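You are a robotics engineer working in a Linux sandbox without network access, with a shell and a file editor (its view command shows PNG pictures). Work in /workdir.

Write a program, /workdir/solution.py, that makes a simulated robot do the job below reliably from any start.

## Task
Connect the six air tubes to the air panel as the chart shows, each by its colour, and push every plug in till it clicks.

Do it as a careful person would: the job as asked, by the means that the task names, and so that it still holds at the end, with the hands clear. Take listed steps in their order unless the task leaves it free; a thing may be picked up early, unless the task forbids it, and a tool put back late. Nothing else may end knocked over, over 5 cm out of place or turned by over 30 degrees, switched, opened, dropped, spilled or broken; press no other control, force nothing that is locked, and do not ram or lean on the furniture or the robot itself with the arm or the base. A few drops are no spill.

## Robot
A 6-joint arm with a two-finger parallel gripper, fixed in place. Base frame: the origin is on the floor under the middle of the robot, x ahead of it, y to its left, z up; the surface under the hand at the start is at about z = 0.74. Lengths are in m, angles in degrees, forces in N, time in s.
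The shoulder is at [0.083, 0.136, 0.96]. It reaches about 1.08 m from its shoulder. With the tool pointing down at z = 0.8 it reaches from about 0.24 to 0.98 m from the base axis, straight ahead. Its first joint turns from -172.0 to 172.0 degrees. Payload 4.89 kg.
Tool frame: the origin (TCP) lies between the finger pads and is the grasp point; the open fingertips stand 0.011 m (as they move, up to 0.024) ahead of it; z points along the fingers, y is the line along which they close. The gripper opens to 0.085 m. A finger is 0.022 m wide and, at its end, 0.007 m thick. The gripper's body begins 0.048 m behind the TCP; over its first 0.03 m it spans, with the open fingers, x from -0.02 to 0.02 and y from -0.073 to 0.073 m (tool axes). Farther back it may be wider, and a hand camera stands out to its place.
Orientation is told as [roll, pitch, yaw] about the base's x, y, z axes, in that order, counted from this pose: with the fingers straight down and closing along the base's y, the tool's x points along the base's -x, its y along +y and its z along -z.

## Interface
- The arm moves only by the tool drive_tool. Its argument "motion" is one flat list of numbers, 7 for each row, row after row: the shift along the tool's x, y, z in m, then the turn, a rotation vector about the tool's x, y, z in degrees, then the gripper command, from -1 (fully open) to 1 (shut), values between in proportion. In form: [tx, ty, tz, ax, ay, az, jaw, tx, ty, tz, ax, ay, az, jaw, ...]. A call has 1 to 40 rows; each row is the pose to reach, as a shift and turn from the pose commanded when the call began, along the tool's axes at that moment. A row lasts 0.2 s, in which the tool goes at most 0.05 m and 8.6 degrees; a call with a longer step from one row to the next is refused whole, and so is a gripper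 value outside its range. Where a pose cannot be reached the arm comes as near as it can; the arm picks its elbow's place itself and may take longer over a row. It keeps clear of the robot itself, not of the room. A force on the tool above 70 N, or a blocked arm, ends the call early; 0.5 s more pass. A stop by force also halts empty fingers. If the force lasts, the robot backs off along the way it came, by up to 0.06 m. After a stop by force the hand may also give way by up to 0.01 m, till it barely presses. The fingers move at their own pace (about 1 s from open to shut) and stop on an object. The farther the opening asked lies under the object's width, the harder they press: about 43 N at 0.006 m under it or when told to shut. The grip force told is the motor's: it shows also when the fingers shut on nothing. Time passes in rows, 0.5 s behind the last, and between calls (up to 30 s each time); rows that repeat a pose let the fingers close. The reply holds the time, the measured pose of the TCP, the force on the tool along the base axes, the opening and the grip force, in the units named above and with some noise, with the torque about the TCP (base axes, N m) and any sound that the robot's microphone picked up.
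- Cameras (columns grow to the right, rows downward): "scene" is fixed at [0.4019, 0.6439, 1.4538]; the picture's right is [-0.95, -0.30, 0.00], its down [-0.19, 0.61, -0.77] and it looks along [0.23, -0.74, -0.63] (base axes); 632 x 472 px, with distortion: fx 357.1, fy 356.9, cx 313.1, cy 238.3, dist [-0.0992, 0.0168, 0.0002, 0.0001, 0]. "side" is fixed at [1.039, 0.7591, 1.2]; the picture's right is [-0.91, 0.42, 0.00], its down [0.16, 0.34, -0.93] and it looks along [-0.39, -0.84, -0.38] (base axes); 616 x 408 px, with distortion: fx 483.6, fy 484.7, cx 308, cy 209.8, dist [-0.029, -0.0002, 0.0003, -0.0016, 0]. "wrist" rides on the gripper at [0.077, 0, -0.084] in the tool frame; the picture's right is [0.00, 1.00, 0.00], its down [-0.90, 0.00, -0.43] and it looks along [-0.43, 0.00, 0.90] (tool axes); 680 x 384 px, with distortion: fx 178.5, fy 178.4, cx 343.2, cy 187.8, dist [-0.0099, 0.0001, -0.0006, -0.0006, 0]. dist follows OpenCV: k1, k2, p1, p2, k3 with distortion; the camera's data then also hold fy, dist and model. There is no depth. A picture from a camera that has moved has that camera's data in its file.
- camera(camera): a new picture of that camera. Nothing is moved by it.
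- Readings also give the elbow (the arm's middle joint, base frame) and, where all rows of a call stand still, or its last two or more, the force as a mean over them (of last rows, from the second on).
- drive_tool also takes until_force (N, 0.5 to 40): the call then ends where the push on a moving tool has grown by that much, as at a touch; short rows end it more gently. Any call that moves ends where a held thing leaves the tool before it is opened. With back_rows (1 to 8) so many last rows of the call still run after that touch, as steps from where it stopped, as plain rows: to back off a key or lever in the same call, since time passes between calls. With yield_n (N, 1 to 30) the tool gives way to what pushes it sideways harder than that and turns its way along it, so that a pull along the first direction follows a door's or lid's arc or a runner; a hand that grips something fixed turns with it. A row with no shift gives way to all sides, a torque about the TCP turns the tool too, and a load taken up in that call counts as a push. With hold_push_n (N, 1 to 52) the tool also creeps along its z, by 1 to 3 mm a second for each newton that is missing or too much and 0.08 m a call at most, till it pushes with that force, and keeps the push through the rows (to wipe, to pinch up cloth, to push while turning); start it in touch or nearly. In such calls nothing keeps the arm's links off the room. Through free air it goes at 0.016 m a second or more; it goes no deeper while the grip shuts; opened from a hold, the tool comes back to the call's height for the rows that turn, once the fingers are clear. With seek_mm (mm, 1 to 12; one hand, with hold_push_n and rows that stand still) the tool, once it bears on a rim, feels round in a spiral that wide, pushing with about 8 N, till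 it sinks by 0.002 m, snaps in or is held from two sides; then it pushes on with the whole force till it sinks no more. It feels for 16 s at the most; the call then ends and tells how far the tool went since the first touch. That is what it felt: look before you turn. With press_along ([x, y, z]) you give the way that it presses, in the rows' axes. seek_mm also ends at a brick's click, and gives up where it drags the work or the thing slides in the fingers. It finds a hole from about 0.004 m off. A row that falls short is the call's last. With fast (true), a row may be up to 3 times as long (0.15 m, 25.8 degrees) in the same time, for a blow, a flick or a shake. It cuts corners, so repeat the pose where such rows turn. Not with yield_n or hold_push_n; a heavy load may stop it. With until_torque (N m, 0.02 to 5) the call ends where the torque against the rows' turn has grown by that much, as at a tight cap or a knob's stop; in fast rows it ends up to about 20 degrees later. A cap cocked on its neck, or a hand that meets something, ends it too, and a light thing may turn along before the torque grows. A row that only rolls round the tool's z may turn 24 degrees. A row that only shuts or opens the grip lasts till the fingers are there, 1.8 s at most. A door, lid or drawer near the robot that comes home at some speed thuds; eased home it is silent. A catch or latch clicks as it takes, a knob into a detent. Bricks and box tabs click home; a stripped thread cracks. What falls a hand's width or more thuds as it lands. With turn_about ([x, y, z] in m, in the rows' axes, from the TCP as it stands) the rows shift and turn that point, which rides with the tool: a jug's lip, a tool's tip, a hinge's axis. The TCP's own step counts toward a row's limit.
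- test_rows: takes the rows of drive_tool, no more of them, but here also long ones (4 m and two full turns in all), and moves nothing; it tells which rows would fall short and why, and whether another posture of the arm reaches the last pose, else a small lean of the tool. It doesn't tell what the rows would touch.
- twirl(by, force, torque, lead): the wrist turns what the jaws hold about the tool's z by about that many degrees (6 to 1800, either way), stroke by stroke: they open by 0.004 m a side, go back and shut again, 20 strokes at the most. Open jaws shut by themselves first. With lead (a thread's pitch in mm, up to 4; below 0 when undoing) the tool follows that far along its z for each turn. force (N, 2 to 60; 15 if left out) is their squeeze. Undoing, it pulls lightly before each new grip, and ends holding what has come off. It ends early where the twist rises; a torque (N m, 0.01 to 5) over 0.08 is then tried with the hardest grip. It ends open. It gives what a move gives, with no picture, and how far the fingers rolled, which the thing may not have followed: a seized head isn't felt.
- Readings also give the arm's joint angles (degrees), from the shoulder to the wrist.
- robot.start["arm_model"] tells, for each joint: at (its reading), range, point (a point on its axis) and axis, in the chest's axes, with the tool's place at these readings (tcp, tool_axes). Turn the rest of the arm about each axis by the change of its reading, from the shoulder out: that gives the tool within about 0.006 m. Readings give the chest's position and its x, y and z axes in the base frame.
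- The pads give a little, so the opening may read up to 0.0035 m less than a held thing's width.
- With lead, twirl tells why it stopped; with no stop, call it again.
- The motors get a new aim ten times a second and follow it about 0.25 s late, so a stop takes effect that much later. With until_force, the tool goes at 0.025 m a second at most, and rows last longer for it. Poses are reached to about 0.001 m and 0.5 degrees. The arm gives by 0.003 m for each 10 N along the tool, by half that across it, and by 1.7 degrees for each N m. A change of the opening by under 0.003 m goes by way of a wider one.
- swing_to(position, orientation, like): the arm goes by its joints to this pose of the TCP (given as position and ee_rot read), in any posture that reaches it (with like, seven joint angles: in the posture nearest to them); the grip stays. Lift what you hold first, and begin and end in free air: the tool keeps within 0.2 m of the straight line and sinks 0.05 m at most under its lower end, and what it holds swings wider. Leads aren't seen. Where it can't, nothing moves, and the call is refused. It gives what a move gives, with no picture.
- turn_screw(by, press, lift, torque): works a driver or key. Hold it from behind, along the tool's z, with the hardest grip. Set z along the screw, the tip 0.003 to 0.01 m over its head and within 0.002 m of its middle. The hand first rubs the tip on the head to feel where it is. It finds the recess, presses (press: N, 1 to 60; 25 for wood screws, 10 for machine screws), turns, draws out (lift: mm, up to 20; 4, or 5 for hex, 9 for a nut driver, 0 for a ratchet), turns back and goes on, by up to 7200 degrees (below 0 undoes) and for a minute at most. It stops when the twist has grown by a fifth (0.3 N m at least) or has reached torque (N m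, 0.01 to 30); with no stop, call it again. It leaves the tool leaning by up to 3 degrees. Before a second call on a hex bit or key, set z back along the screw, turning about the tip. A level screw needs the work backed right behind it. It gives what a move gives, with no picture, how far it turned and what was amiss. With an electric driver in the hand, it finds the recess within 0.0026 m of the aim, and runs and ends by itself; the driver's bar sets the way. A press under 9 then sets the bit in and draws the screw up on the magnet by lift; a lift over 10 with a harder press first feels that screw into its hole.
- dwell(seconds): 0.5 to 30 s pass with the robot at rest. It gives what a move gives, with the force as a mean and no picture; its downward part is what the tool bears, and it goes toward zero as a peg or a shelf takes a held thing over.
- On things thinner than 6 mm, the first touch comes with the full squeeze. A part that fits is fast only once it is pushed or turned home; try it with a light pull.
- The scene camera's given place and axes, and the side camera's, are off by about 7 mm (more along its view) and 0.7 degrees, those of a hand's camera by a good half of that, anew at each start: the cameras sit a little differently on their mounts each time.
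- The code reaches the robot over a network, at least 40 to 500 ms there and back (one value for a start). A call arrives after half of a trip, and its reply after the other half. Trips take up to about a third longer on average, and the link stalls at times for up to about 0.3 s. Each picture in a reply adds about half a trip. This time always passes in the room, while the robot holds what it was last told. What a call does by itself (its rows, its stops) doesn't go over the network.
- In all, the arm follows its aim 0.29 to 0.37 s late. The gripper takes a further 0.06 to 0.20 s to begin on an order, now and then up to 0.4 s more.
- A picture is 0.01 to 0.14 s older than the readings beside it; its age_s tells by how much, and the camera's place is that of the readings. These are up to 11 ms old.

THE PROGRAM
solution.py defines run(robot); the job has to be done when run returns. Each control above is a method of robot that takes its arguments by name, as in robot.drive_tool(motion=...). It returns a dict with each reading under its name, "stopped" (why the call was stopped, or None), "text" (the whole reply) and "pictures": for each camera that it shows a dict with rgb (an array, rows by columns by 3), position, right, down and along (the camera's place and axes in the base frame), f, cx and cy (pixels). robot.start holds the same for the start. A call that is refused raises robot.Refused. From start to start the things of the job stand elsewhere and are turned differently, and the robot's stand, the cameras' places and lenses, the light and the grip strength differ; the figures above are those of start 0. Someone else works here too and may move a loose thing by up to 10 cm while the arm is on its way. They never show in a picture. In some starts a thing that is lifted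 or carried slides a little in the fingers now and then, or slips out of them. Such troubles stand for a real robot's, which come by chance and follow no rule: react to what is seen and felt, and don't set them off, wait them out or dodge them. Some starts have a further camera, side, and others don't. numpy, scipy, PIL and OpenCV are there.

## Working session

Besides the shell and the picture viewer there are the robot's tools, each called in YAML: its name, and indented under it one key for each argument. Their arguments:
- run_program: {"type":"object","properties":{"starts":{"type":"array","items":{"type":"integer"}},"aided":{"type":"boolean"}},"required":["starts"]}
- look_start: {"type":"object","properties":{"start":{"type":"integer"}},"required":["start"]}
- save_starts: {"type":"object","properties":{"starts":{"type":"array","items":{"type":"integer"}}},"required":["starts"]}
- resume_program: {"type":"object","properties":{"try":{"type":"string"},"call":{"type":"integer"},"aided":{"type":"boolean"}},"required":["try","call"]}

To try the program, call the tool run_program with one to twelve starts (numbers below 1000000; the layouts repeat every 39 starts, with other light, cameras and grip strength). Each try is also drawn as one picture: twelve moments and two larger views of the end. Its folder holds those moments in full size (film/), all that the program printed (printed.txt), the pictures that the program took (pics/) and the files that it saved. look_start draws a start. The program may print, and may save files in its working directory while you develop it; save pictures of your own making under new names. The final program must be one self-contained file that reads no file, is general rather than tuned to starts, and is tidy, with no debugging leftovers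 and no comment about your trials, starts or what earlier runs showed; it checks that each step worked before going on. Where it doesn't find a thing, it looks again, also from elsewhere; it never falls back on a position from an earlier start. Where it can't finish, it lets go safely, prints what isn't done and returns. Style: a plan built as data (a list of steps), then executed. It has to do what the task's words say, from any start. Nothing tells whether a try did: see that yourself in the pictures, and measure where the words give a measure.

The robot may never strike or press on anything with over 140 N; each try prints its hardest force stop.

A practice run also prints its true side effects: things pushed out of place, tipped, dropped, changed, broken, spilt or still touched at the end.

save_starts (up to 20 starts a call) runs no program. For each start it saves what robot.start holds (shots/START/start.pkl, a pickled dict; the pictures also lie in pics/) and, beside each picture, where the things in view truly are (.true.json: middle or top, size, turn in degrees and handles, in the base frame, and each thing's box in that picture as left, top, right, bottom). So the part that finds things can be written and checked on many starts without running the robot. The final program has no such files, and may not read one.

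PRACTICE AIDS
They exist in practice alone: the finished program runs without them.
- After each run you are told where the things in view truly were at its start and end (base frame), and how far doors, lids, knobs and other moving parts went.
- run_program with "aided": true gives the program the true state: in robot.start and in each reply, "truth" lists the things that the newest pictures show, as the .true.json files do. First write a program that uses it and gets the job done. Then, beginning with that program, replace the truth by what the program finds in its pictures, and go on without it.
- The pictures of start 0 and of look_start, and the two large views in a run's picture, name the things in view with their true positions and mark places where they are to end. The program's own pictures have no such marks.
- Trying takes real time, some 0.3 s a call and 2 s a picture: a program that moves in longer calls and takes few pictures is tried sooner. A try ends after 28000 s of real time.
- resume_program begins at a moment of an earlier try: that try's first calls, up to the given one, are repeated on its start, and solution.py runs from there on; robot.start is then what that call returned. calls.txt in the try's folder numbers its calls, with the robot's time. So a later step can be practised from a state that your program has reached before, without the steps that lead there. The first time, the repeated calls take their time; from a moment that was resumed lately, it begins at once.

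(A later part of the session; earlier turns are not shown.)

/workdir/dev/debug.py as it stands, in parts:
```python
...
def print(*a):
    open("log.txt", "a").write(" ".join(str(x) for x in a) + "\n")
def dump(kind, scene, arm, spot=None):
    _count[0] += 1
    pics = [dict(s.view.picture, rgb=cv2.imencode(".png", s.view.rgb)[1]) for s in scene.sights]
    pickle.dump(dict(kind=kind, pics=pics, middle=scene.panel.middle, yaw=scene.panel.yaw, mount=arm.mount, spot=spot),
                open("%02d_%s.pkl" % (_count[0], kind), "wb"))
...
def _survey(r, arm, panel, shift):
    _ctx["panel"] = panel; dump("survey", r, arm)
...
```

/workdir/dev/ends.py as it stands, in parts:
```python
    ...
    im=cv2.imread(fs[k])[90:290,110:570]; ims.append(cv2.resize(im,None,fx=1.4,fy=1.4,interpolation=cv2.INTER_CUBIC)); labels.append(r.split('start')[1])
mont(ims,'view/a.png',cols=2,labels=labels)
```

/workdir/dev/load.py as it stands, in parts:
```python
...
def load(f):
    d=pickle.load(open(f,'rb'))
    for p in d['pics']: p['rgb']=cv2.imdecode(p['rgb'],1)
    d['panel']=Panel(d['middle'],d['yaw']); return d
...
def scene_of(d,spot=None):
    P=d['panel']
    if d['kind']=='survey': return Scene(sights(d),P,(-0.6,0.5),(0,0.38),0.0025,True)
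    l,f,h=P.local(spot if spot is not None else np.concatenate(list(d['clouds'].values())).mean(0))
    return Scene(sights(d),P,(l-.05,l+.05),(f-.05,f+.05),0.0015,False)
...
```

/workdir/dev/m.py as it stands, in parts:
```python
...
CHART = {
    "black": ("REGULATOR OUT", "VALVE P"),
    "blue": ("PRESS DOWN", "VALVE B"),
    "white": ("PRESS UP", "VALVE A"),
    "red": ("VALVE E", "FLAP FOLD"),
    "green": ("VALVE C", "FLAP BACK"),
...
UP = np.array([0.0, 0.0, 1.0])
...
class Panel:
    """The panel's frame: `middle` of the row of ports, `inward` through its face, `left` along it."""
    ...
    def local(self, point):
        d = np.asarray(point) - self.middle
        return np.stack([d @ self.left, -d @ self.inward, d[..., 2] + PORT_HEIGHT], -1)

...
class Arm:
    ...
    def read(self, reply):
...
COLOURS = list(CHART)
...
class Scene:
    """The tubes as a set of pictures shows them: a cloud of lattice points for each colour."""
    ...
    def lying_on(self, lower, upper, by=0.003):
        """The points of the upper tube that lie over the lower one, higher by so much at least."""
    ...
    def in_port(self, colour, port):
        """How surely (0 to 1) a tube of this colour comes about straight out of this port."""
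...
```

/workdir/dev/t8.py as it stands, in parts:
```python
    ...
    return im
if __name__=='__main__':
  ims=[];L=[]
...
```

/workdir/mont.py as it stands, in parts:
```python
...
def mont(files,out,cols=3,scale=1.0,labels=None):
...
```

resume_program:
  try: "049_start1207"
  call: 611

```text
start 1207: the program ran to its end; ended at 1546 s after 93 calls; force stops 0; side effects: air green a on the floor; air green b on the floor; picture: runs/051_start1207/film.png
truly, at the start (base frame, m): black air tube middle [0.751, -0.03, 0.743]; black plug middle [0.914, 0.119, 0.747], turned -48.0 degrees; black plug middle [0.59, -0.182, 0.747], turned 134.0 degrees; blue air tube middle [0.699, -0.253, 0.743]; blue plug middle [0.87, -0.118, 0.747], turned -52.0 degrees; blue plug middle [0.531, -0.391, 0.747], turned -51.0 degrees; white air tube middle [0.624, -0.321, 0.748]; white plug middle [0.776, -0.24, 0.747], turned -65.0 degrees; white plug middle [0.474, -0.407, 0.747], turned 123.0 degrees; red air tube middle [0.705, -0.226, 0.748]; red plug middle [0.797, -0.102, 0.747], turned 144.0 degrees; red plug middle [0.619, -0.356, 0.747], turned -34.0 degrees; green air tube middle [0.661, -0.141, 0.749]; green plug middle [0.84, -0.017, 0.747], turned -64.0 degrees; green plug middle [0.489, -0.273, 0.747], turned 128.0 degrees; yellow air tube middle [0.673, -0.129, 0.745]
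truly, at the end (base frame, m): black air tube middle [0.827, -0.067, 0.774]; black plug middle [0.975, -0.071, 0.776], turned 46.0 degrees; black plug middle [0.825, -0.221, 0.777], turned -128.0 degrees; blue air tube middle [0.771, -0.126, 0.765]; blue plug middle [0.776, -0.27, 0.776], turned 45.0 degrees; blue plug middle [0.921, -0.126, 0.776], turned 50.0 degrees; white air tube middle [0.777, -0.144, 0.771]; white plug middle [0.8, -0.246, 0.776], turned -134.0 degrees; white plug middle [0.882, -0.164, 0.776], turned -135.0 degrees; red air tube middle [0.62, -0.309, 0.778]; red plug middle [0.702, -0.344, 0.776], turned -138.0 degrees; red plug middle [0.645, -0.402, 0.776], turned -135.0 degrees; green air tube middle [0.256, -0.205, 0.116]; green plug middle [0.173, -0.095, 0.048], turned -118.0 degrees; green plug middle [0.365, -0.336, 0.017], turned 23.0 degrees; yellow air tube middle [0.519, -0.317, 0.754]
Not done: green to VALVE C, green to FLAP BACK, yellow to EJECTOR AIR. rounds 1 158 s
```

```bash
cd /workdir; ls runs/050_start1176 runs/051_start1207; cat runs/050_start1176/log.txt runs/051_start1207/log.txt | cut -c1-200; md5sum solution.py dev/final_04*.py
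```

```text
runs/050_start1176:
01_survey.pkl
02_near.pkl
calls.txt
film
film.png
lift.png
log.txt
pics
printed.txt
solution.py

runs/051_start1207:
01_survey.pkl
02_near.pkl
calls.txt
film
film.png
lift.png
log.txt
pics
printed.txt
solution.py
case 049_start1176 {'film': 5}
01 yellow VALVE D call 23 next ['blue'] 
   pick plug [268.  168.5   6.7] fit 0.92 turn 116 pitch -0.6 cost 7.6 rp [0. 0.] open 26.5 [ 4.   0.  17.5]
     ! call 52 ['carry', '_fdrive']  | heard thud F [ 0.1 -0.1 -0.1] [182.  125.6 536.1]
     ! call 54 ['carry', '_fdrive']  | heard thud F [ 0.7  0.3 -0.1] [107.1 121.  535.1]
   push False [-0.1 15.1  0.8] roll 2 w 13.5
   regrip
   push True [-0.1 12.6 -1.1] roll -1 w 13.5
Not done: blue to PRESS DOWN, blue to VALVE B, yellow to EJECTOR AIR.
case 049_start1207 {'film': 5}
01 yellow VALVE D call 20 next ['green'] 
   pick plug [-187.3  186.5    7.2] fit 1.01 turn -81 pitch -1.3 cost 0.0 rp [0. 0.] open 22.0 [-5.   0.  17.5]
     ! call 57 ['carry', '_fdrive']  | heard thud, thud F [0.4 0.4 0.1] [-320.7  108.8  536.2]
   push True [ 0.4 11.7  0.5] roll 1 w 13.5
Not done: green to VALVE C, green to FLAP BACK, yellow to EJECTOR AIR.
90ea7accf3f65b43b497ae9b488988b1  solution.py
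9c7688a7123521f8f2dc5d5d53926aba  dev/final_048.py
bc23e847393766c11a78287d737b9117  dev/final_049.py
```

View /workdir/runs/050_start1176/lift.png

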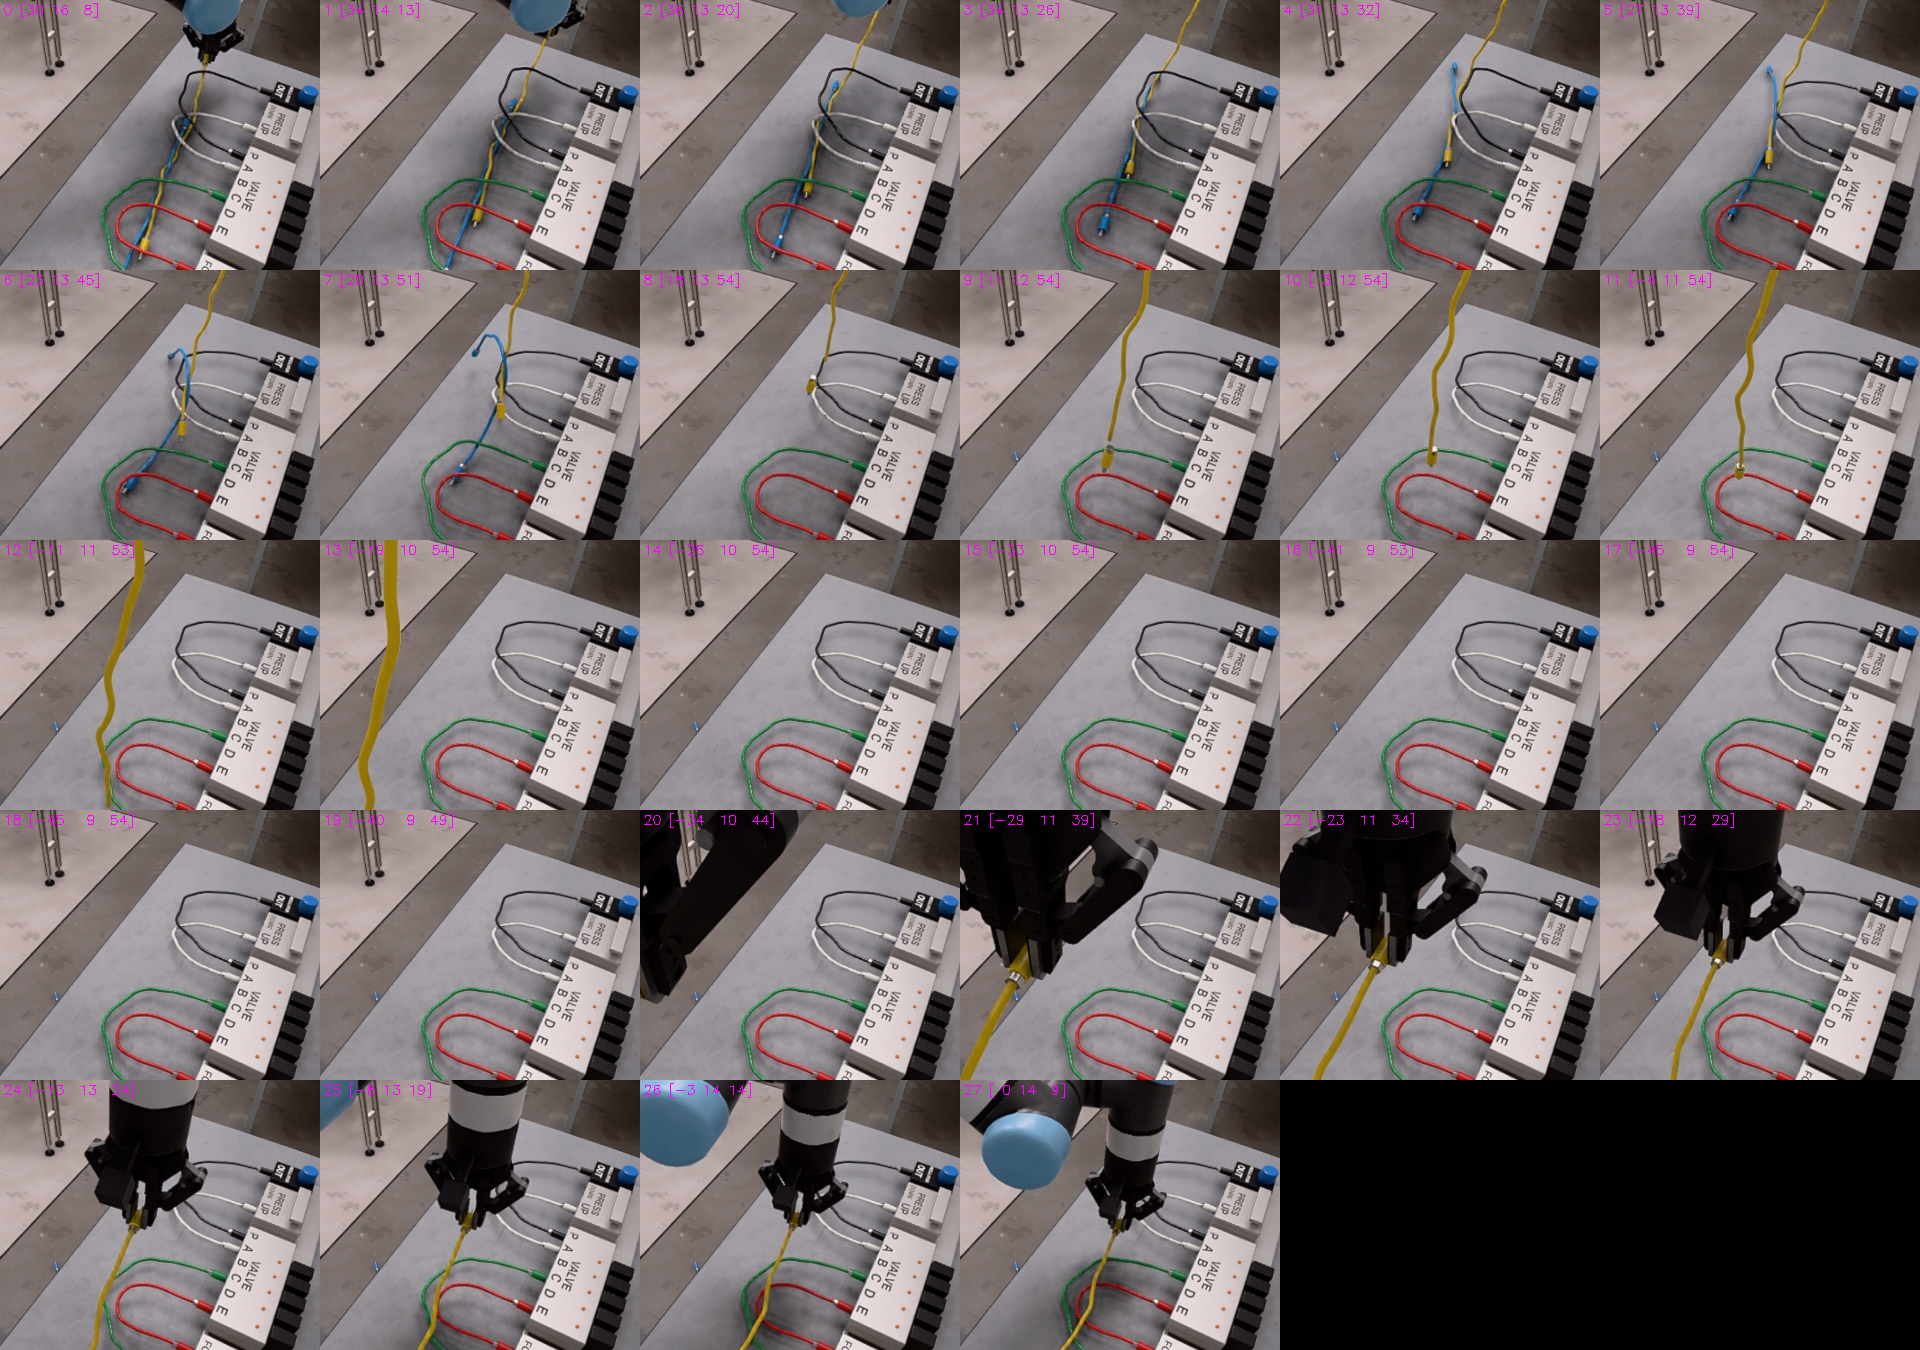

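```bash
cd /workdir && cp dev/final_049.py solution.py && md5sum solution.py
```

```text
bc23e847393766c11a78287d737b9117  solution.py
```

View /workdir/runs/051_start1207/lift.png

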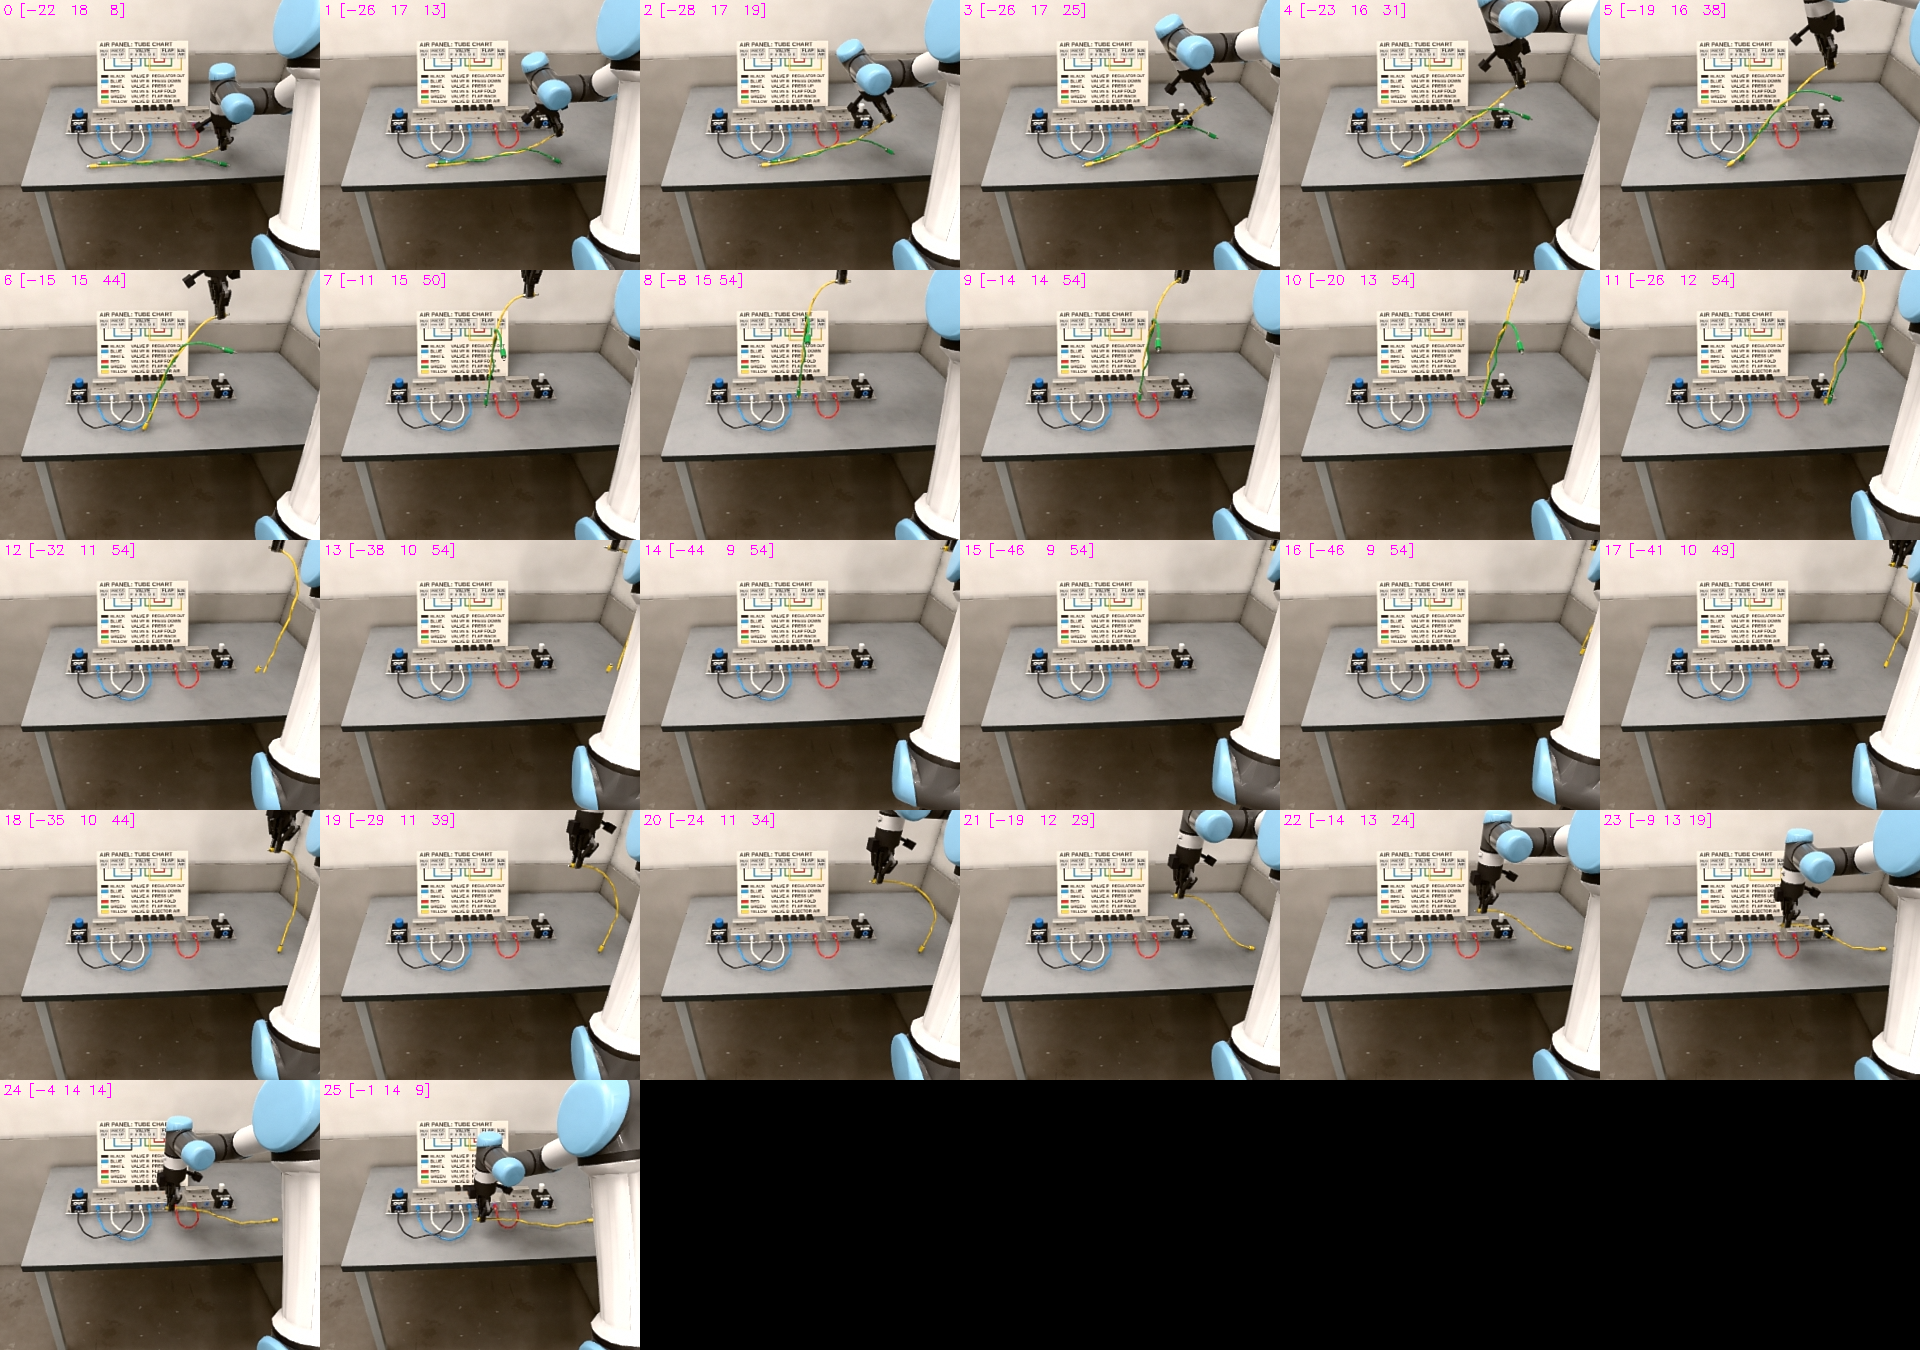

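```bash
cd /workdir && cat > dev/t61.py <<'E'
from load import *
import re,itertools
for r in sys.argv[1:]:
    try: log=open('runs/%s/log.txt'%r).read()
    except Exception: log=None
    if log:
        rounds=re.split(r'^(?=\d\d \w+ )',log,flags=re.M); seen=set(); todo=[]
        for t in rounds:
            m=re.match(r'(\d\d) (\w+) ',t)
            if m and m[2] not in seen and len(seen)<5:
                todo.append((m[1],m[2],'THUD' if 'thud' in t else '',set(seen)))
                if 'push True' in t: seen.add(m[2])
    else: todo=[(f.split('/')[-1][:2],'?','',None) for f in sorted(glob.glob('runs/%s/*_survey.pkl'%r))]
    for k,c,thud,seen in todo:
        d=load('runs/%s/%s_survey.pkl'%(r,k)); sc=scene_of(d); P=d['panel']
        if seen is None: seen={c for c in COLOURS if max(sc.in_port(c,p) for p in CHART[c])>0.7}
        out=[]
        for a,b in itertools.combinations([x for x in COLOURS if x not in seen],2):
            n=len(sc.lying_on(a,b)),len(sc.lying_on(b,a))
            if min(n)>=5: out.append('%s%s/%s %d %d'%('*'*(c in (a,b)),a[:3],b[:3],*n))
        if out or thud: print(r[:3],r[9:],'L%d'%(int(r[9:])%39),k,c,thud,out,flush=True)
E
(timeout 560 python3 dev/t61.py $(cd runs; ls -d 043_* 044_* 041_* 042_*) > /tmp/a.txt 2>&1 &  timeout 560 python3 dev/t61.py $(cd runs; ls -d 045_* 039_* 049_start1176 049_start1207 048_start1118) > /tmp/b.txt 2>&1; wait); cat /tmp/a.txt /tmp/b.txt; grep -c thud runs/0[34]*/log.txt | grep -v ":0" | tr '\n' ' '
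```

```text
043 351 L0 01 white  ['blu/red 33 23']
043 351 L0 05 red  ['*blu/red 54 13']
043 355 L4 01 green  ['*whi/gre 157 103']
043 360 L9 13 red  ['*blu/red 6 26']
043 364 L13 01 green  ['*blu/gre 12 49']
043 364 L13 07 white  ['bla/yel 98 6']
043 364 L13 11 yellow  ['*bla/yel 106 5']
043 366 L15 01 red  ['blu/whi 98 52']
043 366 L15 05 black  ['blu/whi 112 131']
043 366 L15 09 white  ['*blu/whi 111 194']
043 366 L15 11 blue  ['*blu/whi 144 240']
043 370 L19 01 green  ['blu/red 107 165', '*blu/gre 52 32']
043 370 L19 05 white  ['blu/red 59 105']
043 370 L19 09 black  ['blu/red 81 106']
043 370 L19 13 red  ['*blu/red 108 102']
043 377 L26 01 white  ['bla/gre 620 108', 'blu/red 33 143']
043 377 L26 05 red  ['bla/gre 292 278', '*blu/red 31 113']
043 377 L26 09 blue  ['bla/gre 338 306']
043 377 L26 11 blue  ['bla/gre 339 207']
043 377 L26 13 yellow  ['bla/blu 138 37', 'bla/gre 333 161']
043 377 L26 17 blue  ['*bla/blu 151 29', 'bla/gre 276 174']
043 377 L26 21 black  ['*bla/gre 273 247']
043 377 L26 23 green  ['*bla/gre 303 238']
043 377 L26 24 black  ['*bla/gre 256 277']
044 391 L1 05 black  ['*bla/yel 7 33']
044 392 L2 01 white  ['blu/red 196 51']
044 393 L3 01 blue  ['bla/gre 39 18']
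044 393 L3 09 black  ['*bla/yel 68 10']
044 396 L6 01 white  ['blu/yel 474 37', 'red/yel 16 44']
044 396 L6 05 red  ['blu/yel 330 49', '*red/yel 6 45']
044 396 L6 09 black  ['blu/yel 275 21', 'gre/yel 20 377']
044 396 L6 13 yellow  ['*blu/yel 243 75', '*gre/yel 26 395']
044 396 L6 15 blue  ['*blu/yel 211 28', 'gre/yel 78 398']
044 397 L7 01 yellow  ['blu/whi 28 98', '*blu/yel 488 15']
044 397 L7 05 black  ['*bla/blu 138 44', '*bla/whi 73 42', '*bla/red 7 7', 'blu/whi 91 494', 'blu/red 28 143', 'whi/red 18 163']
044 397 L7 09 green  ['blu/whi 76 632', 'blu/red 11 132', 'whi/red 19 139']
044 397 L7 13 blue  ['*blu/whi 38 534', 'whi/red 44 118']
044 397 L7 22 white  ['*whi/red 27 175']
044 398 L8 01 white  ['bla/yel 151 77']
044 398 L8 05 red  ['bla/yel 132 81']
044 398 L8 09 black  ['*bla/yel 191 105']
044 400 L10 01 blue  ['*blu/whi 92 86']
039 277 L4 01 green  ['*whi/gre 154 151']
039 282 L9 05 green  ['*blu/gre 13 96']
039 288 L15 01 red  ['blu/whi 113 82']
039 288 L15 05 white THUD ['*blu/whi 86 155']
039 294 L21 01 white  ['blu/yel 56 72', 'red/yel 105 221', 'gre/yel 76 28']
039 294 L21 05 black  ['blu/yel 36 35', 'red/yel 13 376', 'gre/yel 54 21']
039 294 L21 09 red  ['blu/yel 45 104', 'gre/yel 83 24']
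039 294 L21 13 blue  ['*blu/yel 42 104', 'gre/yel 96 34']
039 294 L21 17 yellow  ['*gre/yel 80 46']
039 300 L27 09 yellow  ['bla/blu 15 9']
039 311 L38 01 red  ['blu/gre 118 95']
039 311 L38 03 green  ['blu/whi 6 127', '*blu/gre 173 50']
039 311 L38 07 white  ['bla/blu 5 14', '*blu/whi 68 6']
039 325 L13 01 green  ['*blu/gre 22 92']
039 338 L26 01 red  ['bla/whi 14 7', 'bla/gre 756 96', '*blu/red 84 252']
039 338 L26 05 blue  ['bla/gre 711 117']
039 338 L26 09 white  ['*bla/whi 15 8', 'bla/gre 522 64']
039 338 L26 13 yellow  ['bla/gre 319 351']
039 338 L26 17 black  ['*bla/gre 261 359']
039 338 L26 19 black  ['*bla/gre 305 298']
045 404 L14 01 white  ['blu/red 53 64', 'blu/gre 27 150']
045 404 L14 05 black  ['blu/red 63 38', 'blu/gre 31 141']
045 404 L14 11 yellow  ['blu/red 10 14', 'blu/gre 34 153']
045 404 L14 15 red  ['*blu/red 36 9', 'blu/gre 31 169']
045 404 L14 19 green  ['*blu/gre 40 130']
045 408 L18 13 blue  ['gre/yel 196 7']
045 412 L22 01 white  ['bla/yel 30 63', 'blu/gre 61 111']
045 412 L22 05 red  ['bla/yel 28 52', 'blu/gre 66 120']
045 412 L22 09 black  ['*bla/yel 10 40', 'blu/gre 46 120']
045 412 L22 14 yellow  ['blu/gre 54 93']
045 412 L22 18 blue  ['*blu/gre 53 117']
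045 413 L23 01 white  ['*bla/whi 127 34', 'bla/yel 45 73', 'blu/gre 19 98']
045 413 L23 03 white  ['bla/yel 292 55', '*blu/whi 44 36', 'blu/gre 7 131']
045 413 L23 07 black  ['*bla/yel 169 18']
045 413 L23 11 blue  ['*blu/yel 39 44']
048 1118 L26 01 ?  ['bla/gre 530 106', 'blu/red 79 195']
048 1118 L26 03 ?  ['bla/gre 340 245', 'blu/red 28 229']
048 1118 L26 05 ?  ['bla/gre 259 237', 'blu/red 67 90']
048 1118 L26 07 ?  ['bla/gre 279 297']
048 1118 L26 09 ?  ['bla/gre 279 213']
048 1118 L26 11 ?  ['bla/gre 296 202']
048 1118 L26 13 ?  ['bla/gre 244 240']
048 1118 L26 15 ?  ['bla/gre 264 323']
048 1118 L26 17 ?  ['bla/gre 222 165']
048 1118 L26 19 ?  ['bla/gre 309 236']
049 1176 L6 01 ?  ['blu/yel 491 39', 'red/yel 15 38']
049 1176 L6 03 ?  ['blu/yel 435 43', 'red/yel 9 80']
049 1176 L6 05 ?  ['blu/yel 361 67', 'red/yel 6 29']
049 1176 L6 07 ?  ['blu/yel 310 34']
049 1176 L6 09 ?  ['blu/yel 255 58']
049 1176 L6 11 ?  ['blu/yel 325 35']
049 1176 L6 13 ?  ['blu/yel 280 34']
049 1176 L6 15 ?  ['blu/yel 264 32']
049 1176 L6 16 ?  ['blu/yel 229 20']
049 1176 L6 18 ?  ['blu/yel 192 26']
049 1207 L37 01 ?  ['blu/whi 48 97', 'blu/red 231 9', 'gre/yel 217 465']
049 1207 L37 03 ?  ['gre/yel 225 859']
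049 1207 L37 05 ?  ['gre/yel 353 1110']
049 1207 L37 07 ?  ['gre/yel 284 912']
049 1207 L37 09 ?  ['gre/yel 392 865']
049 1207 L37 10 ?  ['gre/yel 373 986']
049 1207 L37 12 ?  ['gre/yel 375 929']
049 1207 L37 14 ?  ['gre/yel 370 984']
049 1207 L37 15 ?  ['gre/yel 364 955']
049 1207 L37 17 ?  ['gre/yel 262 900']
049 1207 L37 19 ?  ['gre/yel 368 906']
049 1207 L37 21 ?  ['gre/yel 368 918']
049 1207 L37 23 ?  ['gre/yel 210 610']
049 1207 L37 25 ?  ['gre/yel 385 504']
049 1207 L37 27 ?  ['gre/yel 278 655']
049 1207 L37 28 ?  ['gre/yel 360 544']
049 1207 L37 30 ?  ['gre/yel 335 488']
runs/032_start260/log.txt:1 runs/033_start260/log.txt:1 runs/035_start278/log.txt:1 runs/035_start286/log.txt:1 runs/037_start260/log.txt:2 runs/039_start288/log.txt:1 runs/042_start288/log.txt:2 runs/043_start351/log.txt:1 runs/044_start396/log.txt:1 
```

```bash
cd /workdir && cat > dev/t62.py <<'E'
"""cache the clouds of the surveys in which two or more tubes are loose"""
from load import *
import re,os
os.makedirs('cache',exist_ok=True)
for r in sys.argv[1:]:
    try: log=open('runs/%s/log.txt'%r).read()
    except Exception: log=None
    if log:
        rounds=re.split(r'^(?=\d\d \w+ )',log,flags=re.M); seen=set(); todo=[]
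        for t in rounds:
            m=re.match(r'(\d\d) (\w+) ',t)
            if m and m[2] not in seen and len(seen)<5:
                todo.append((m[1],m[2],'THUD' if 'thud' in t else '',set(seen)))
                if 'push True' in t: seen.add(m[2])
    else: todo=[(f.split('/')[-1][:2],'?','',None) for f in sorted(glob.glob('runs/%s/*_survey.pkl'%r))]
    for k,c,thud,seen in todo:
        if os.path.exists('cache/%s_%s.pkl'%(r,k)): continue
        d=load('runs/%s/%s_survey.pkl'%(r,k)); sc=scene_of(d); P=d['panel']
        if seen is None: seen={c for c in COLOURS if max(sc.in_port(c,p) for p in CHART[c])>0.7}
        pickle.dump(dict(clouds=sc.clouds,middle=P.middle,yaw=P.yaw,seen=seen,c=c,thud=thud),open('cache/%s_%s.pkl'%(r,k),'wb'))
E
(timeout 560 python3 dev/t62.py $(cd runs; ls -d 043_* 044_* 041_* 042_* 035_start{278,286,299}) > /tmp/a.txt 2>&1 &  timeout 560 python3 dev/t62.py $(cd runs; ls -d 045_* 039_* 049_start1176 049_start1207 048_start1118 037_start260 033_start260) > /tmp/b.txt 2>&1; wait); cat /tmp/a.txt /tmp/b.txt; ls cache | wc -l
cat > dev/t63.py <<'E'
from load import *
def prof(a,b,step=0.005):
    both=np.r_[a,b]; axis=np.linalg.eigh(np.cov(both[:,:2].T))[1][:,1]; axis=np.r_[axis*np.sign(axis[0]),0]; side=np.cross(UP,axis)
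    out=[]
    for s in np.arange((both@axis).min(),(both@axis).max(),step):
        p,q=(c[abs(c@axis-s)<0.006] for c in (a,b))
        if min(len(p),len(q))>=6: out.append((s,(p.mean(0)-q.mean(0))@side,(p.mean(0)-q.mean(0))[2]))
    return np.array(out)
if __name__=='__main__':
    ims=[]
    for x in sys.argv[1:]:
        f,a,b=x.split(':'); d=pickle.load(open('cache/%s.pkl'%f,'rb')); P=Panel(d['middle'],d['yaw'])
        a,b=([c for c in COLOURS if c.startswith(k)][0] for k in (a,b))
        pr=prof(P.local(d['clouds'][a]),P.local(d['clouds'][b])); im=np.full((200,460,3),255,np.uint8)
        cv2.line(im,(0,100),(460,100),(200,200,200))
        for s,dd,h in pr:
            u=int(440-(s-pr[0,0])*950); cv2.circle(im,(u,int(100-dd*4000)),2,(255,0,0),-1); cv2.circle(im,(u,int(100-h*4000)),2,(0,0,255),-1)
        th=np.unwrap(np.arctan2(pr[:,2],pr[:,1])); cv2.putText(im,'%s %.0f'%(x,np.degrees(th[-1]-th[0])),(3,14),0,0.45,(0,0,0),1); ims.append(im)
    mont(ims,'view/a.png',cols=4)
E
python3 dev/t63.py 049_start1176_{01,07,18}:blu:yel 044_start396_15:blu:yel 049_start1207_{01,07,30}:gre:yel 048_start1118_{01,07,19}:bla:gre 044_start397_09:blu:whi 044_start398_09:bla:yel 043_start366_09:blu:whi 039_start288_05:blu:whi 043_start370_13:blu:red 043_start355_01:whi:gre 045_start412_18:blu:gre 039_start294_17:gre:yel 039_start311_03:blu:gre 044_start400_01:blu:whi
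```

```text
748
```

View /workdir/view/a.png

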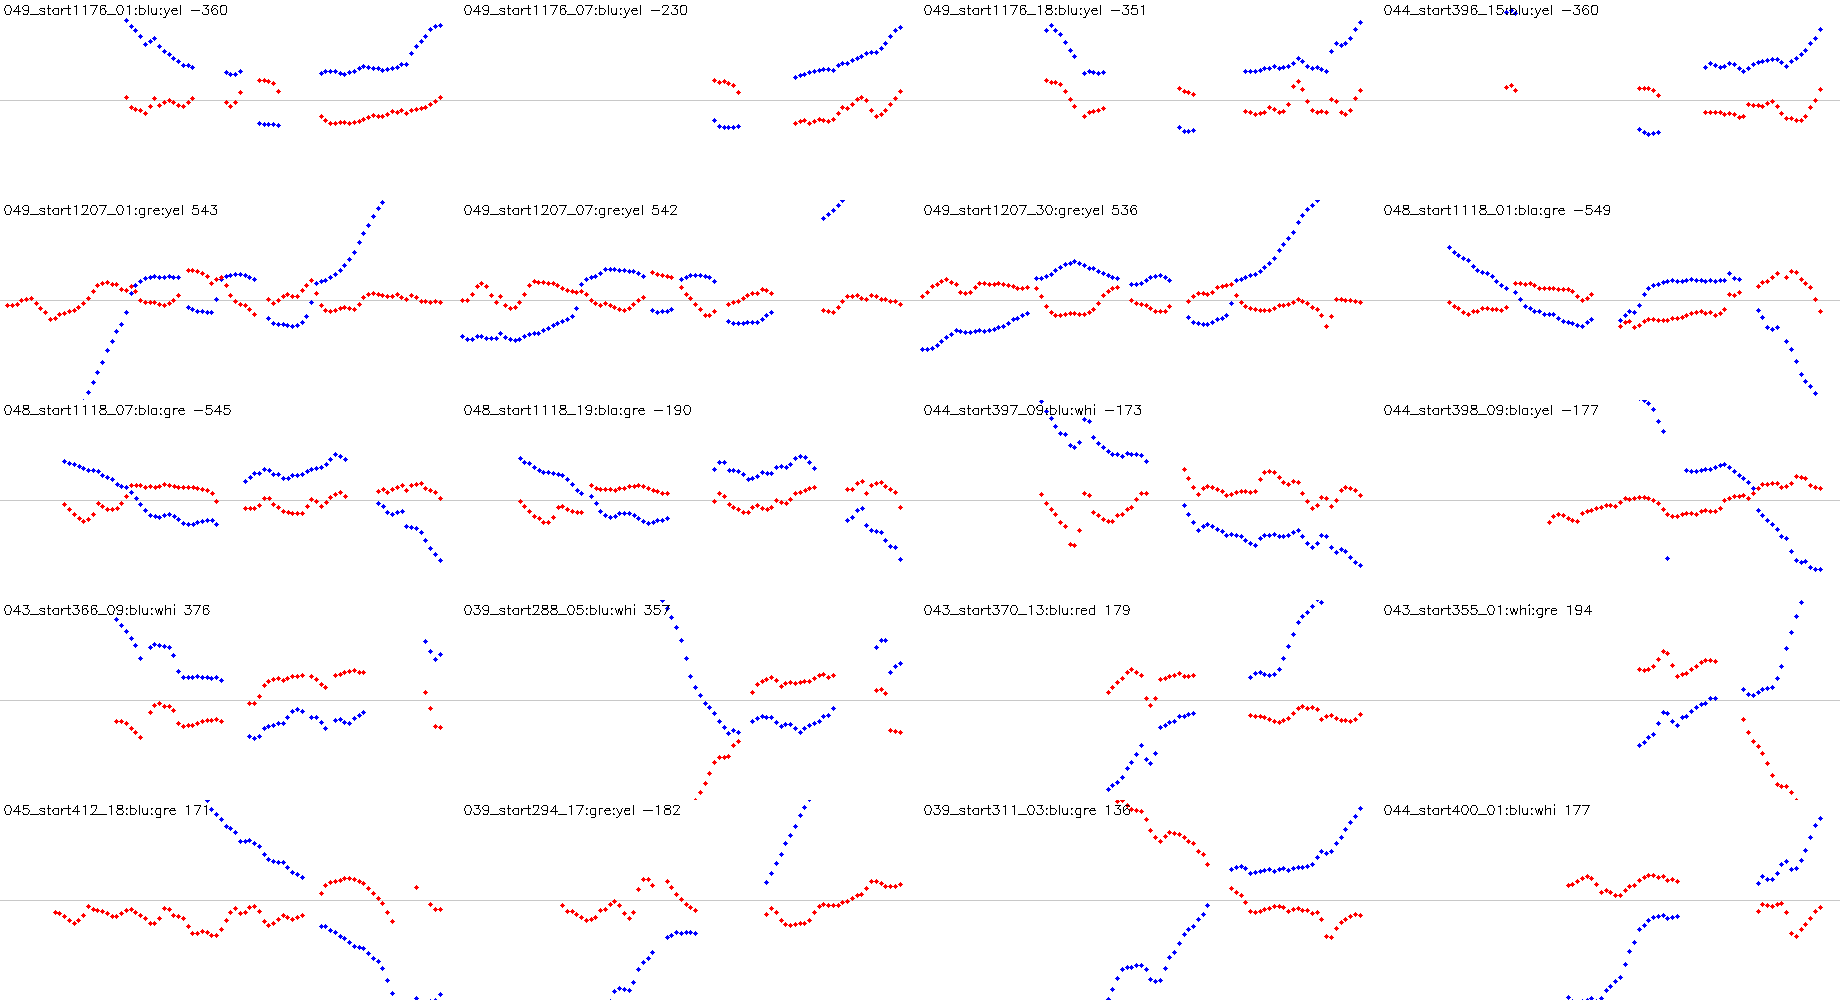

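```bash
cd /workdir && cat > dev/t64.py <<'E'
from load import *
import itertools,collections
def winding(a,b,fill=True):
    if min(len(a),len(b))<12: return 0
    both=np.r_[a,b]; axis=np.r_[np.linalg.eigh(np.cov(both[:,:2].T))[1][:,1],0]; side=np.cross(UP,axis)
    sa,sb=a@axis,b@axis; th=[]
    for s in np.arange(max(sa.min(),sb.min()),min(sa.max(),sb.max()),0.005):
        p,q=a[abs(sa-s)<0.006],b[abs(sb-s)<0.006]
        if min(len(p),len(q))>=6:
            d=p.mean(0)-q.mean(0); th.append(np.arctan2(d[2],d@side))
        elif fill and th and max(len(p),len(q))>=6: th.append(np.pi/2*np.sign(len(p)-len(q)))
    if not th: return 0
    th=np.unwrap(th); return np.degrees(np.ptp(th)) if 0 else abs(np.degrees(th[-1]-th[0]))
res=collections.defaultdict(list)
for f in sorted(glob.glob('cache/0*_start*_[0-9][0-9].pkl')):
    d=pickle.load(open(f,'rb'))
    if 'clouds' not in d or 'seen' not in d: continue
    r=f[6:-7]; k=f[-6:-4]
    for a,b in itertools.combinations([x for x in COLOURS if x not in d['seen']],2):
        A,B=d['clouds'][a],d['clouds'][b]
        res[(int(r[9:])%39,r,a[:3],b[:3])].append((k,winding(A,B,False),winding(A,B),d['c'] in (a,b),d['thud']))
for key,v in sorted(res.items()):
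    if max(max(x[1],x[2]) for x in v)>270: print('L%d %s %s/%s'%key,' '.join('%s%s:%d/%d%s'%('*'*x[3],x[0],x[1]/10,x[2]/10,x[4][:1]*x[3]) for x in v[:11]))
E
python3 dev/t64.py
```

```text
L0 043_start351 bla/blu 01:0/0 05:0/0 *09:35/0
L1 044_start391 bla/gre 01:7/28 *05:0/0
L1 044_start391 bla/yel 01:0/35 *05:0/35
L4 039_start277 bla/red 01:0/0 05:35/35 *09:0/0
L4 043_start355 bla/yel 01:1/1 05:37/37 *09:1/1
L5 043_start356 bla/gre 01:0/0 03:0/0 07:0/0 11:36/36 16:7/7 *20:0/0
L5 043_start356 red/gre 01:0/0 03:0/0 07:0/0 11:0/36 *16:6/6
L6 044_start396 blu/yel 01:0/36 05:2/38 09:36/36 *13:0/35 *15:36/36
L6 049_start1176 blu/yel 01:37/37 03:37/37 05:35/35 07:22/27 09:21/27 11:20/27 13:20/27 15:1/34 16:36/35 18:35/35
L7 044_start397 blu/yel *01:39/39
L9 039_start282 bla/red 01:0/0 05:0/0 *09:36/36
L9 039_start282 bla/yel 01:34/34 05:1/1 *09:0/0
L10 044_start400 bla/yel 01:38/38 *05:1/37
L11 044_start401 bla/red 01:0/0 03:0/0 07:0/0 11:0/0 15:36/36 *19:0/0
L13 039_start325 bla/yel 01:14/14 *05:32/3
L13 039_start325 blu/gre *01:36/36
L13 043_start364 bla/blu 01:0/0 07:20/15 11:33/33 15:20/15 *19:2/2
L13 043_start364 bla/yel 01:14/14 07:34/1 *11:16/16
L13 043_start364 blu/gre *01:35/35
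L15 039_start288 bla/red *01:27/8
L15 039_start288 blu/whi 01:38/38 *05:35/35T
L15 043_start366 blu/whi 01:3/39 05:37/37 *09:37/37 *11:38/38
L22 045_start412 bla/yel 01:17/17 05:17/17 *09:35/0
L23 045_start413 bla/red 01:1/1 03:0/0 *07:36/36
L23 045_start413 bla/yel 01:15/51 03:19/25 *07:17/17
L26 033_start260 bla/gre *01:57/57T
L26 037_start260 bla/gre *01:56/56 *03:55/55T *04:14/50T
L26 039_start338 bla/gre 01:55/55 05:54/54 09:54/54 13:55/55 *17:54/54 *19:19/55
L26 039_start338 bla/whi 01:20/15 05:16/19 *09:16/52
L26 039_start338 blu/whi 01:1/1 *05:1/37
L26 043_start377 bla/gre 01:55/55 05:53/53 09:54/54 11:53/53 13:54/54 17:32/3 *21:55/55 *23:55/55 *24:17/54
L26 043_start377 blu/gre 01:0/0 05:0/36 *09:0/0 *11:2/2 13:9/9 *17:5/5
L26 048_start1118 bla/gre 01:54/54 03:18/54 05:54/54 07:55/55 09:54/54 11:54/54 13:17/53 15:19/55 17:19/55 19:18/54 20:1/1
L37 049_start1207 bla/yel 01:1/1 03:2/33 05:2/2 07:37/37 09:0/35 10:37/73 12:1/10 14:37/11 15:0/0 17:0/36 19:16/19
L37 049_start1207 gre/yel 01:54/54 03:54/54 05:53/53 07:54/54 09:54/54 10:17/53 12:53/53 14:54/54 15:17/53 17:18/54 19:54/54
L38 039_start311 bla/yel 01:0/0 03:35/35 07:53/53 *11:17/53
```

```bash
cd /workdir && cat > dev/t64.py <<'E'
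from load import *
import itertools,collections
def winding(a,b):
    if min(len(a),len(b))<12: return 0
    a,b=(p[cKDTree(q).query(p)[0]<0.03] for p,q in ((a,b),(b,a)))
    if min(len(a),len(b))<12: return 0
    both=np.r_[a,b]; axis=np.r_[np.linalg.eigh(np.cov(both[:,:2].T))[1][:,1],0]; side=np.cross(UP,axis)
    sa,sb=a@axis,b@axis; th=[]
    for s in np.arange(max(sa.min(),sb.min()),min(sa.max(),sb.max()),0.005):
        p,q=a[abs(sa-s)<0.006],b[abs(sb-s)<0.006]
        if min(len(p),len(q))>=6:
            d=p.mean(0)-q.mean(0); th.append(np.arctan2(d[2],d@side))
        elif th and max(len(p),len(q))>=6: th.append(np.pi/2*np.sign(len(p)-len(q)))
    if not th: return 0
    th=np.unwrap(th); return abs(np.degrees(th[-1]-th[0]))
res=collections.defaultdict(list)
for f in sorted(glob.glob('cache/0*_start*_[0-9][0-9].pkl')):
    d=pickle.load(open(f,'rb'))
    if 'clouds' not in d or 'seen' not in d: continue
    r=f[6:-7]; k=f[-6:-4]; sc=Scene.__new__(Scene); sc.clouds=d['clouds']
    for a,b in itertools.combinations([x for x in COLOURS if x not in d['seen']],2):
        A,B=d['clouds'][a],d['clouds'][b]; w=winding(A,B)
        res[(int(r[9:])%39,r,a[:3],b[:3])].append((k,w,min(len(sc.lying_on(a,b)),len(sc.lying_on(b,a))) if w>200 else 0,d['c'] in (a,b),d['thud']))
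for key,v in sorted(res.items()):
    if max(x[1] for x in v)>270: print('L%d %s %s/%s'%key,' '.join('%s%s:%d/%d%s'%('*'*x[3],x[0],x[1],x[2],x[4][:1]*x[3]) for x in v[:11]))
E
python3 dev/t64.py
```

```text
L1 044_start391 bla/gre 01:285/0 *05:7/0
L4 043_start355 blu/red 01:368/0 05:24/0 09:22/0 *13:16/0
L6 044_start396 blu/yel 01:366/37 05:386/49 09:365/21 *13:356/75 *15:360/28
L6 049_start1176 blu/yel 01:373/39 03:372/43 05:357/67 07:225/34 09:213/58 11:280/35 13:221/34 15:349/32 16:352/20 18:353/26
L7 044_start397 blu/yel *01:395/15
L9 043_start360 red/gre 01:375/0 *05:94/0
L10 044_start400 bla/yel 01:377/0 *05:368/0
L13 039_start325 blu/gre *01:347/22
L13 039_start325 blu/yel 01:271/0 05:23/0 09:1/0 *13:4/0
L13 043_start364 blu/gre *01:336/12
L14 045_start404 blu/gre 01:805/27 05:83/0 11:262/34 15:441/31 *19:173/0
L15 039_start288 blu/whi 01:328/82 *05:347/86T
L15 043_start366 blu/whi 01:347/52 05:375/112 *09:376/111 *11:380/144
L16 045_start406 blu/gre 01:3/0 05:449/0 *15:5/0
L21 039_start294 gre/yel 01:143/0 05:154/0 09:270/24 13:270/34 *17:172/0
L23 045_start413 red/yel 01:92/0 03:0/0 07:355/0 11:0/0 15:0/0 *19:0/0
L26 033_start260 bla/gre *01:577/357T
L26 037_start260 bla/blu *01:2/0 *03:358/0T *04:1/0T
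L26 037_start260 bla/gre *01:575/401 *03:558/357T *04:395/23T
L26 037_start260 bla/whi *01:17/0 *03:398/0T *04:1/0T
L26 039_start338 bla/gre 01:553/96 05:548/117 09:547/64 13:556/319 *17:545/261 *19:543/298
L26 039_start338 blu/whi 01:22/0 *05:275/0
L26 039_start338 whi/gre 01:71/0 05:315/0 *09:317/0
L26 043_start377 bla/blu 01:48/0 05:0/0 *09:0/0 *11:320/0 13:80/0 *17:25/0
L26 043_start377 bla/gre 01:549/108 05:538/278 09:545/306 11:540/207 13:546/161 17:321/174 *21:555/247 *23:549/238 *24:547/256
L26 043_start377 blu/gre 01:86/0 05:0/0 *09:0/0 *11:98/0 13:364/0 *17:27/0
L26 043_start377 whi/gre *01:343/0
L26 048_start1118 bla/gre 01:548/106 03:547/245 05:543/237 07:552/279 09:551/213 11:548/202 13:534/240 15:555/264 17:552/165 19:548/236 20:9/0
L26 048_start1118 whi/gre 01:300/0
L27 039_start300 red/gre *01:312/0
L37 049_start1207 bla/yel 01:23/0 03:24/0 05:28/0 07:7/0 09:361/0 10:286/0 12:11/0 14:8/0 15:8/0 17:10/0 19:1/0
L37 049_start1207 gre/yel 01:532/217 03:540/225 05:533/353 07:540/284 09:543/392 10:537/373 12:536/375 14:902/370 15:808/364 17:897/262 19:630/368
```

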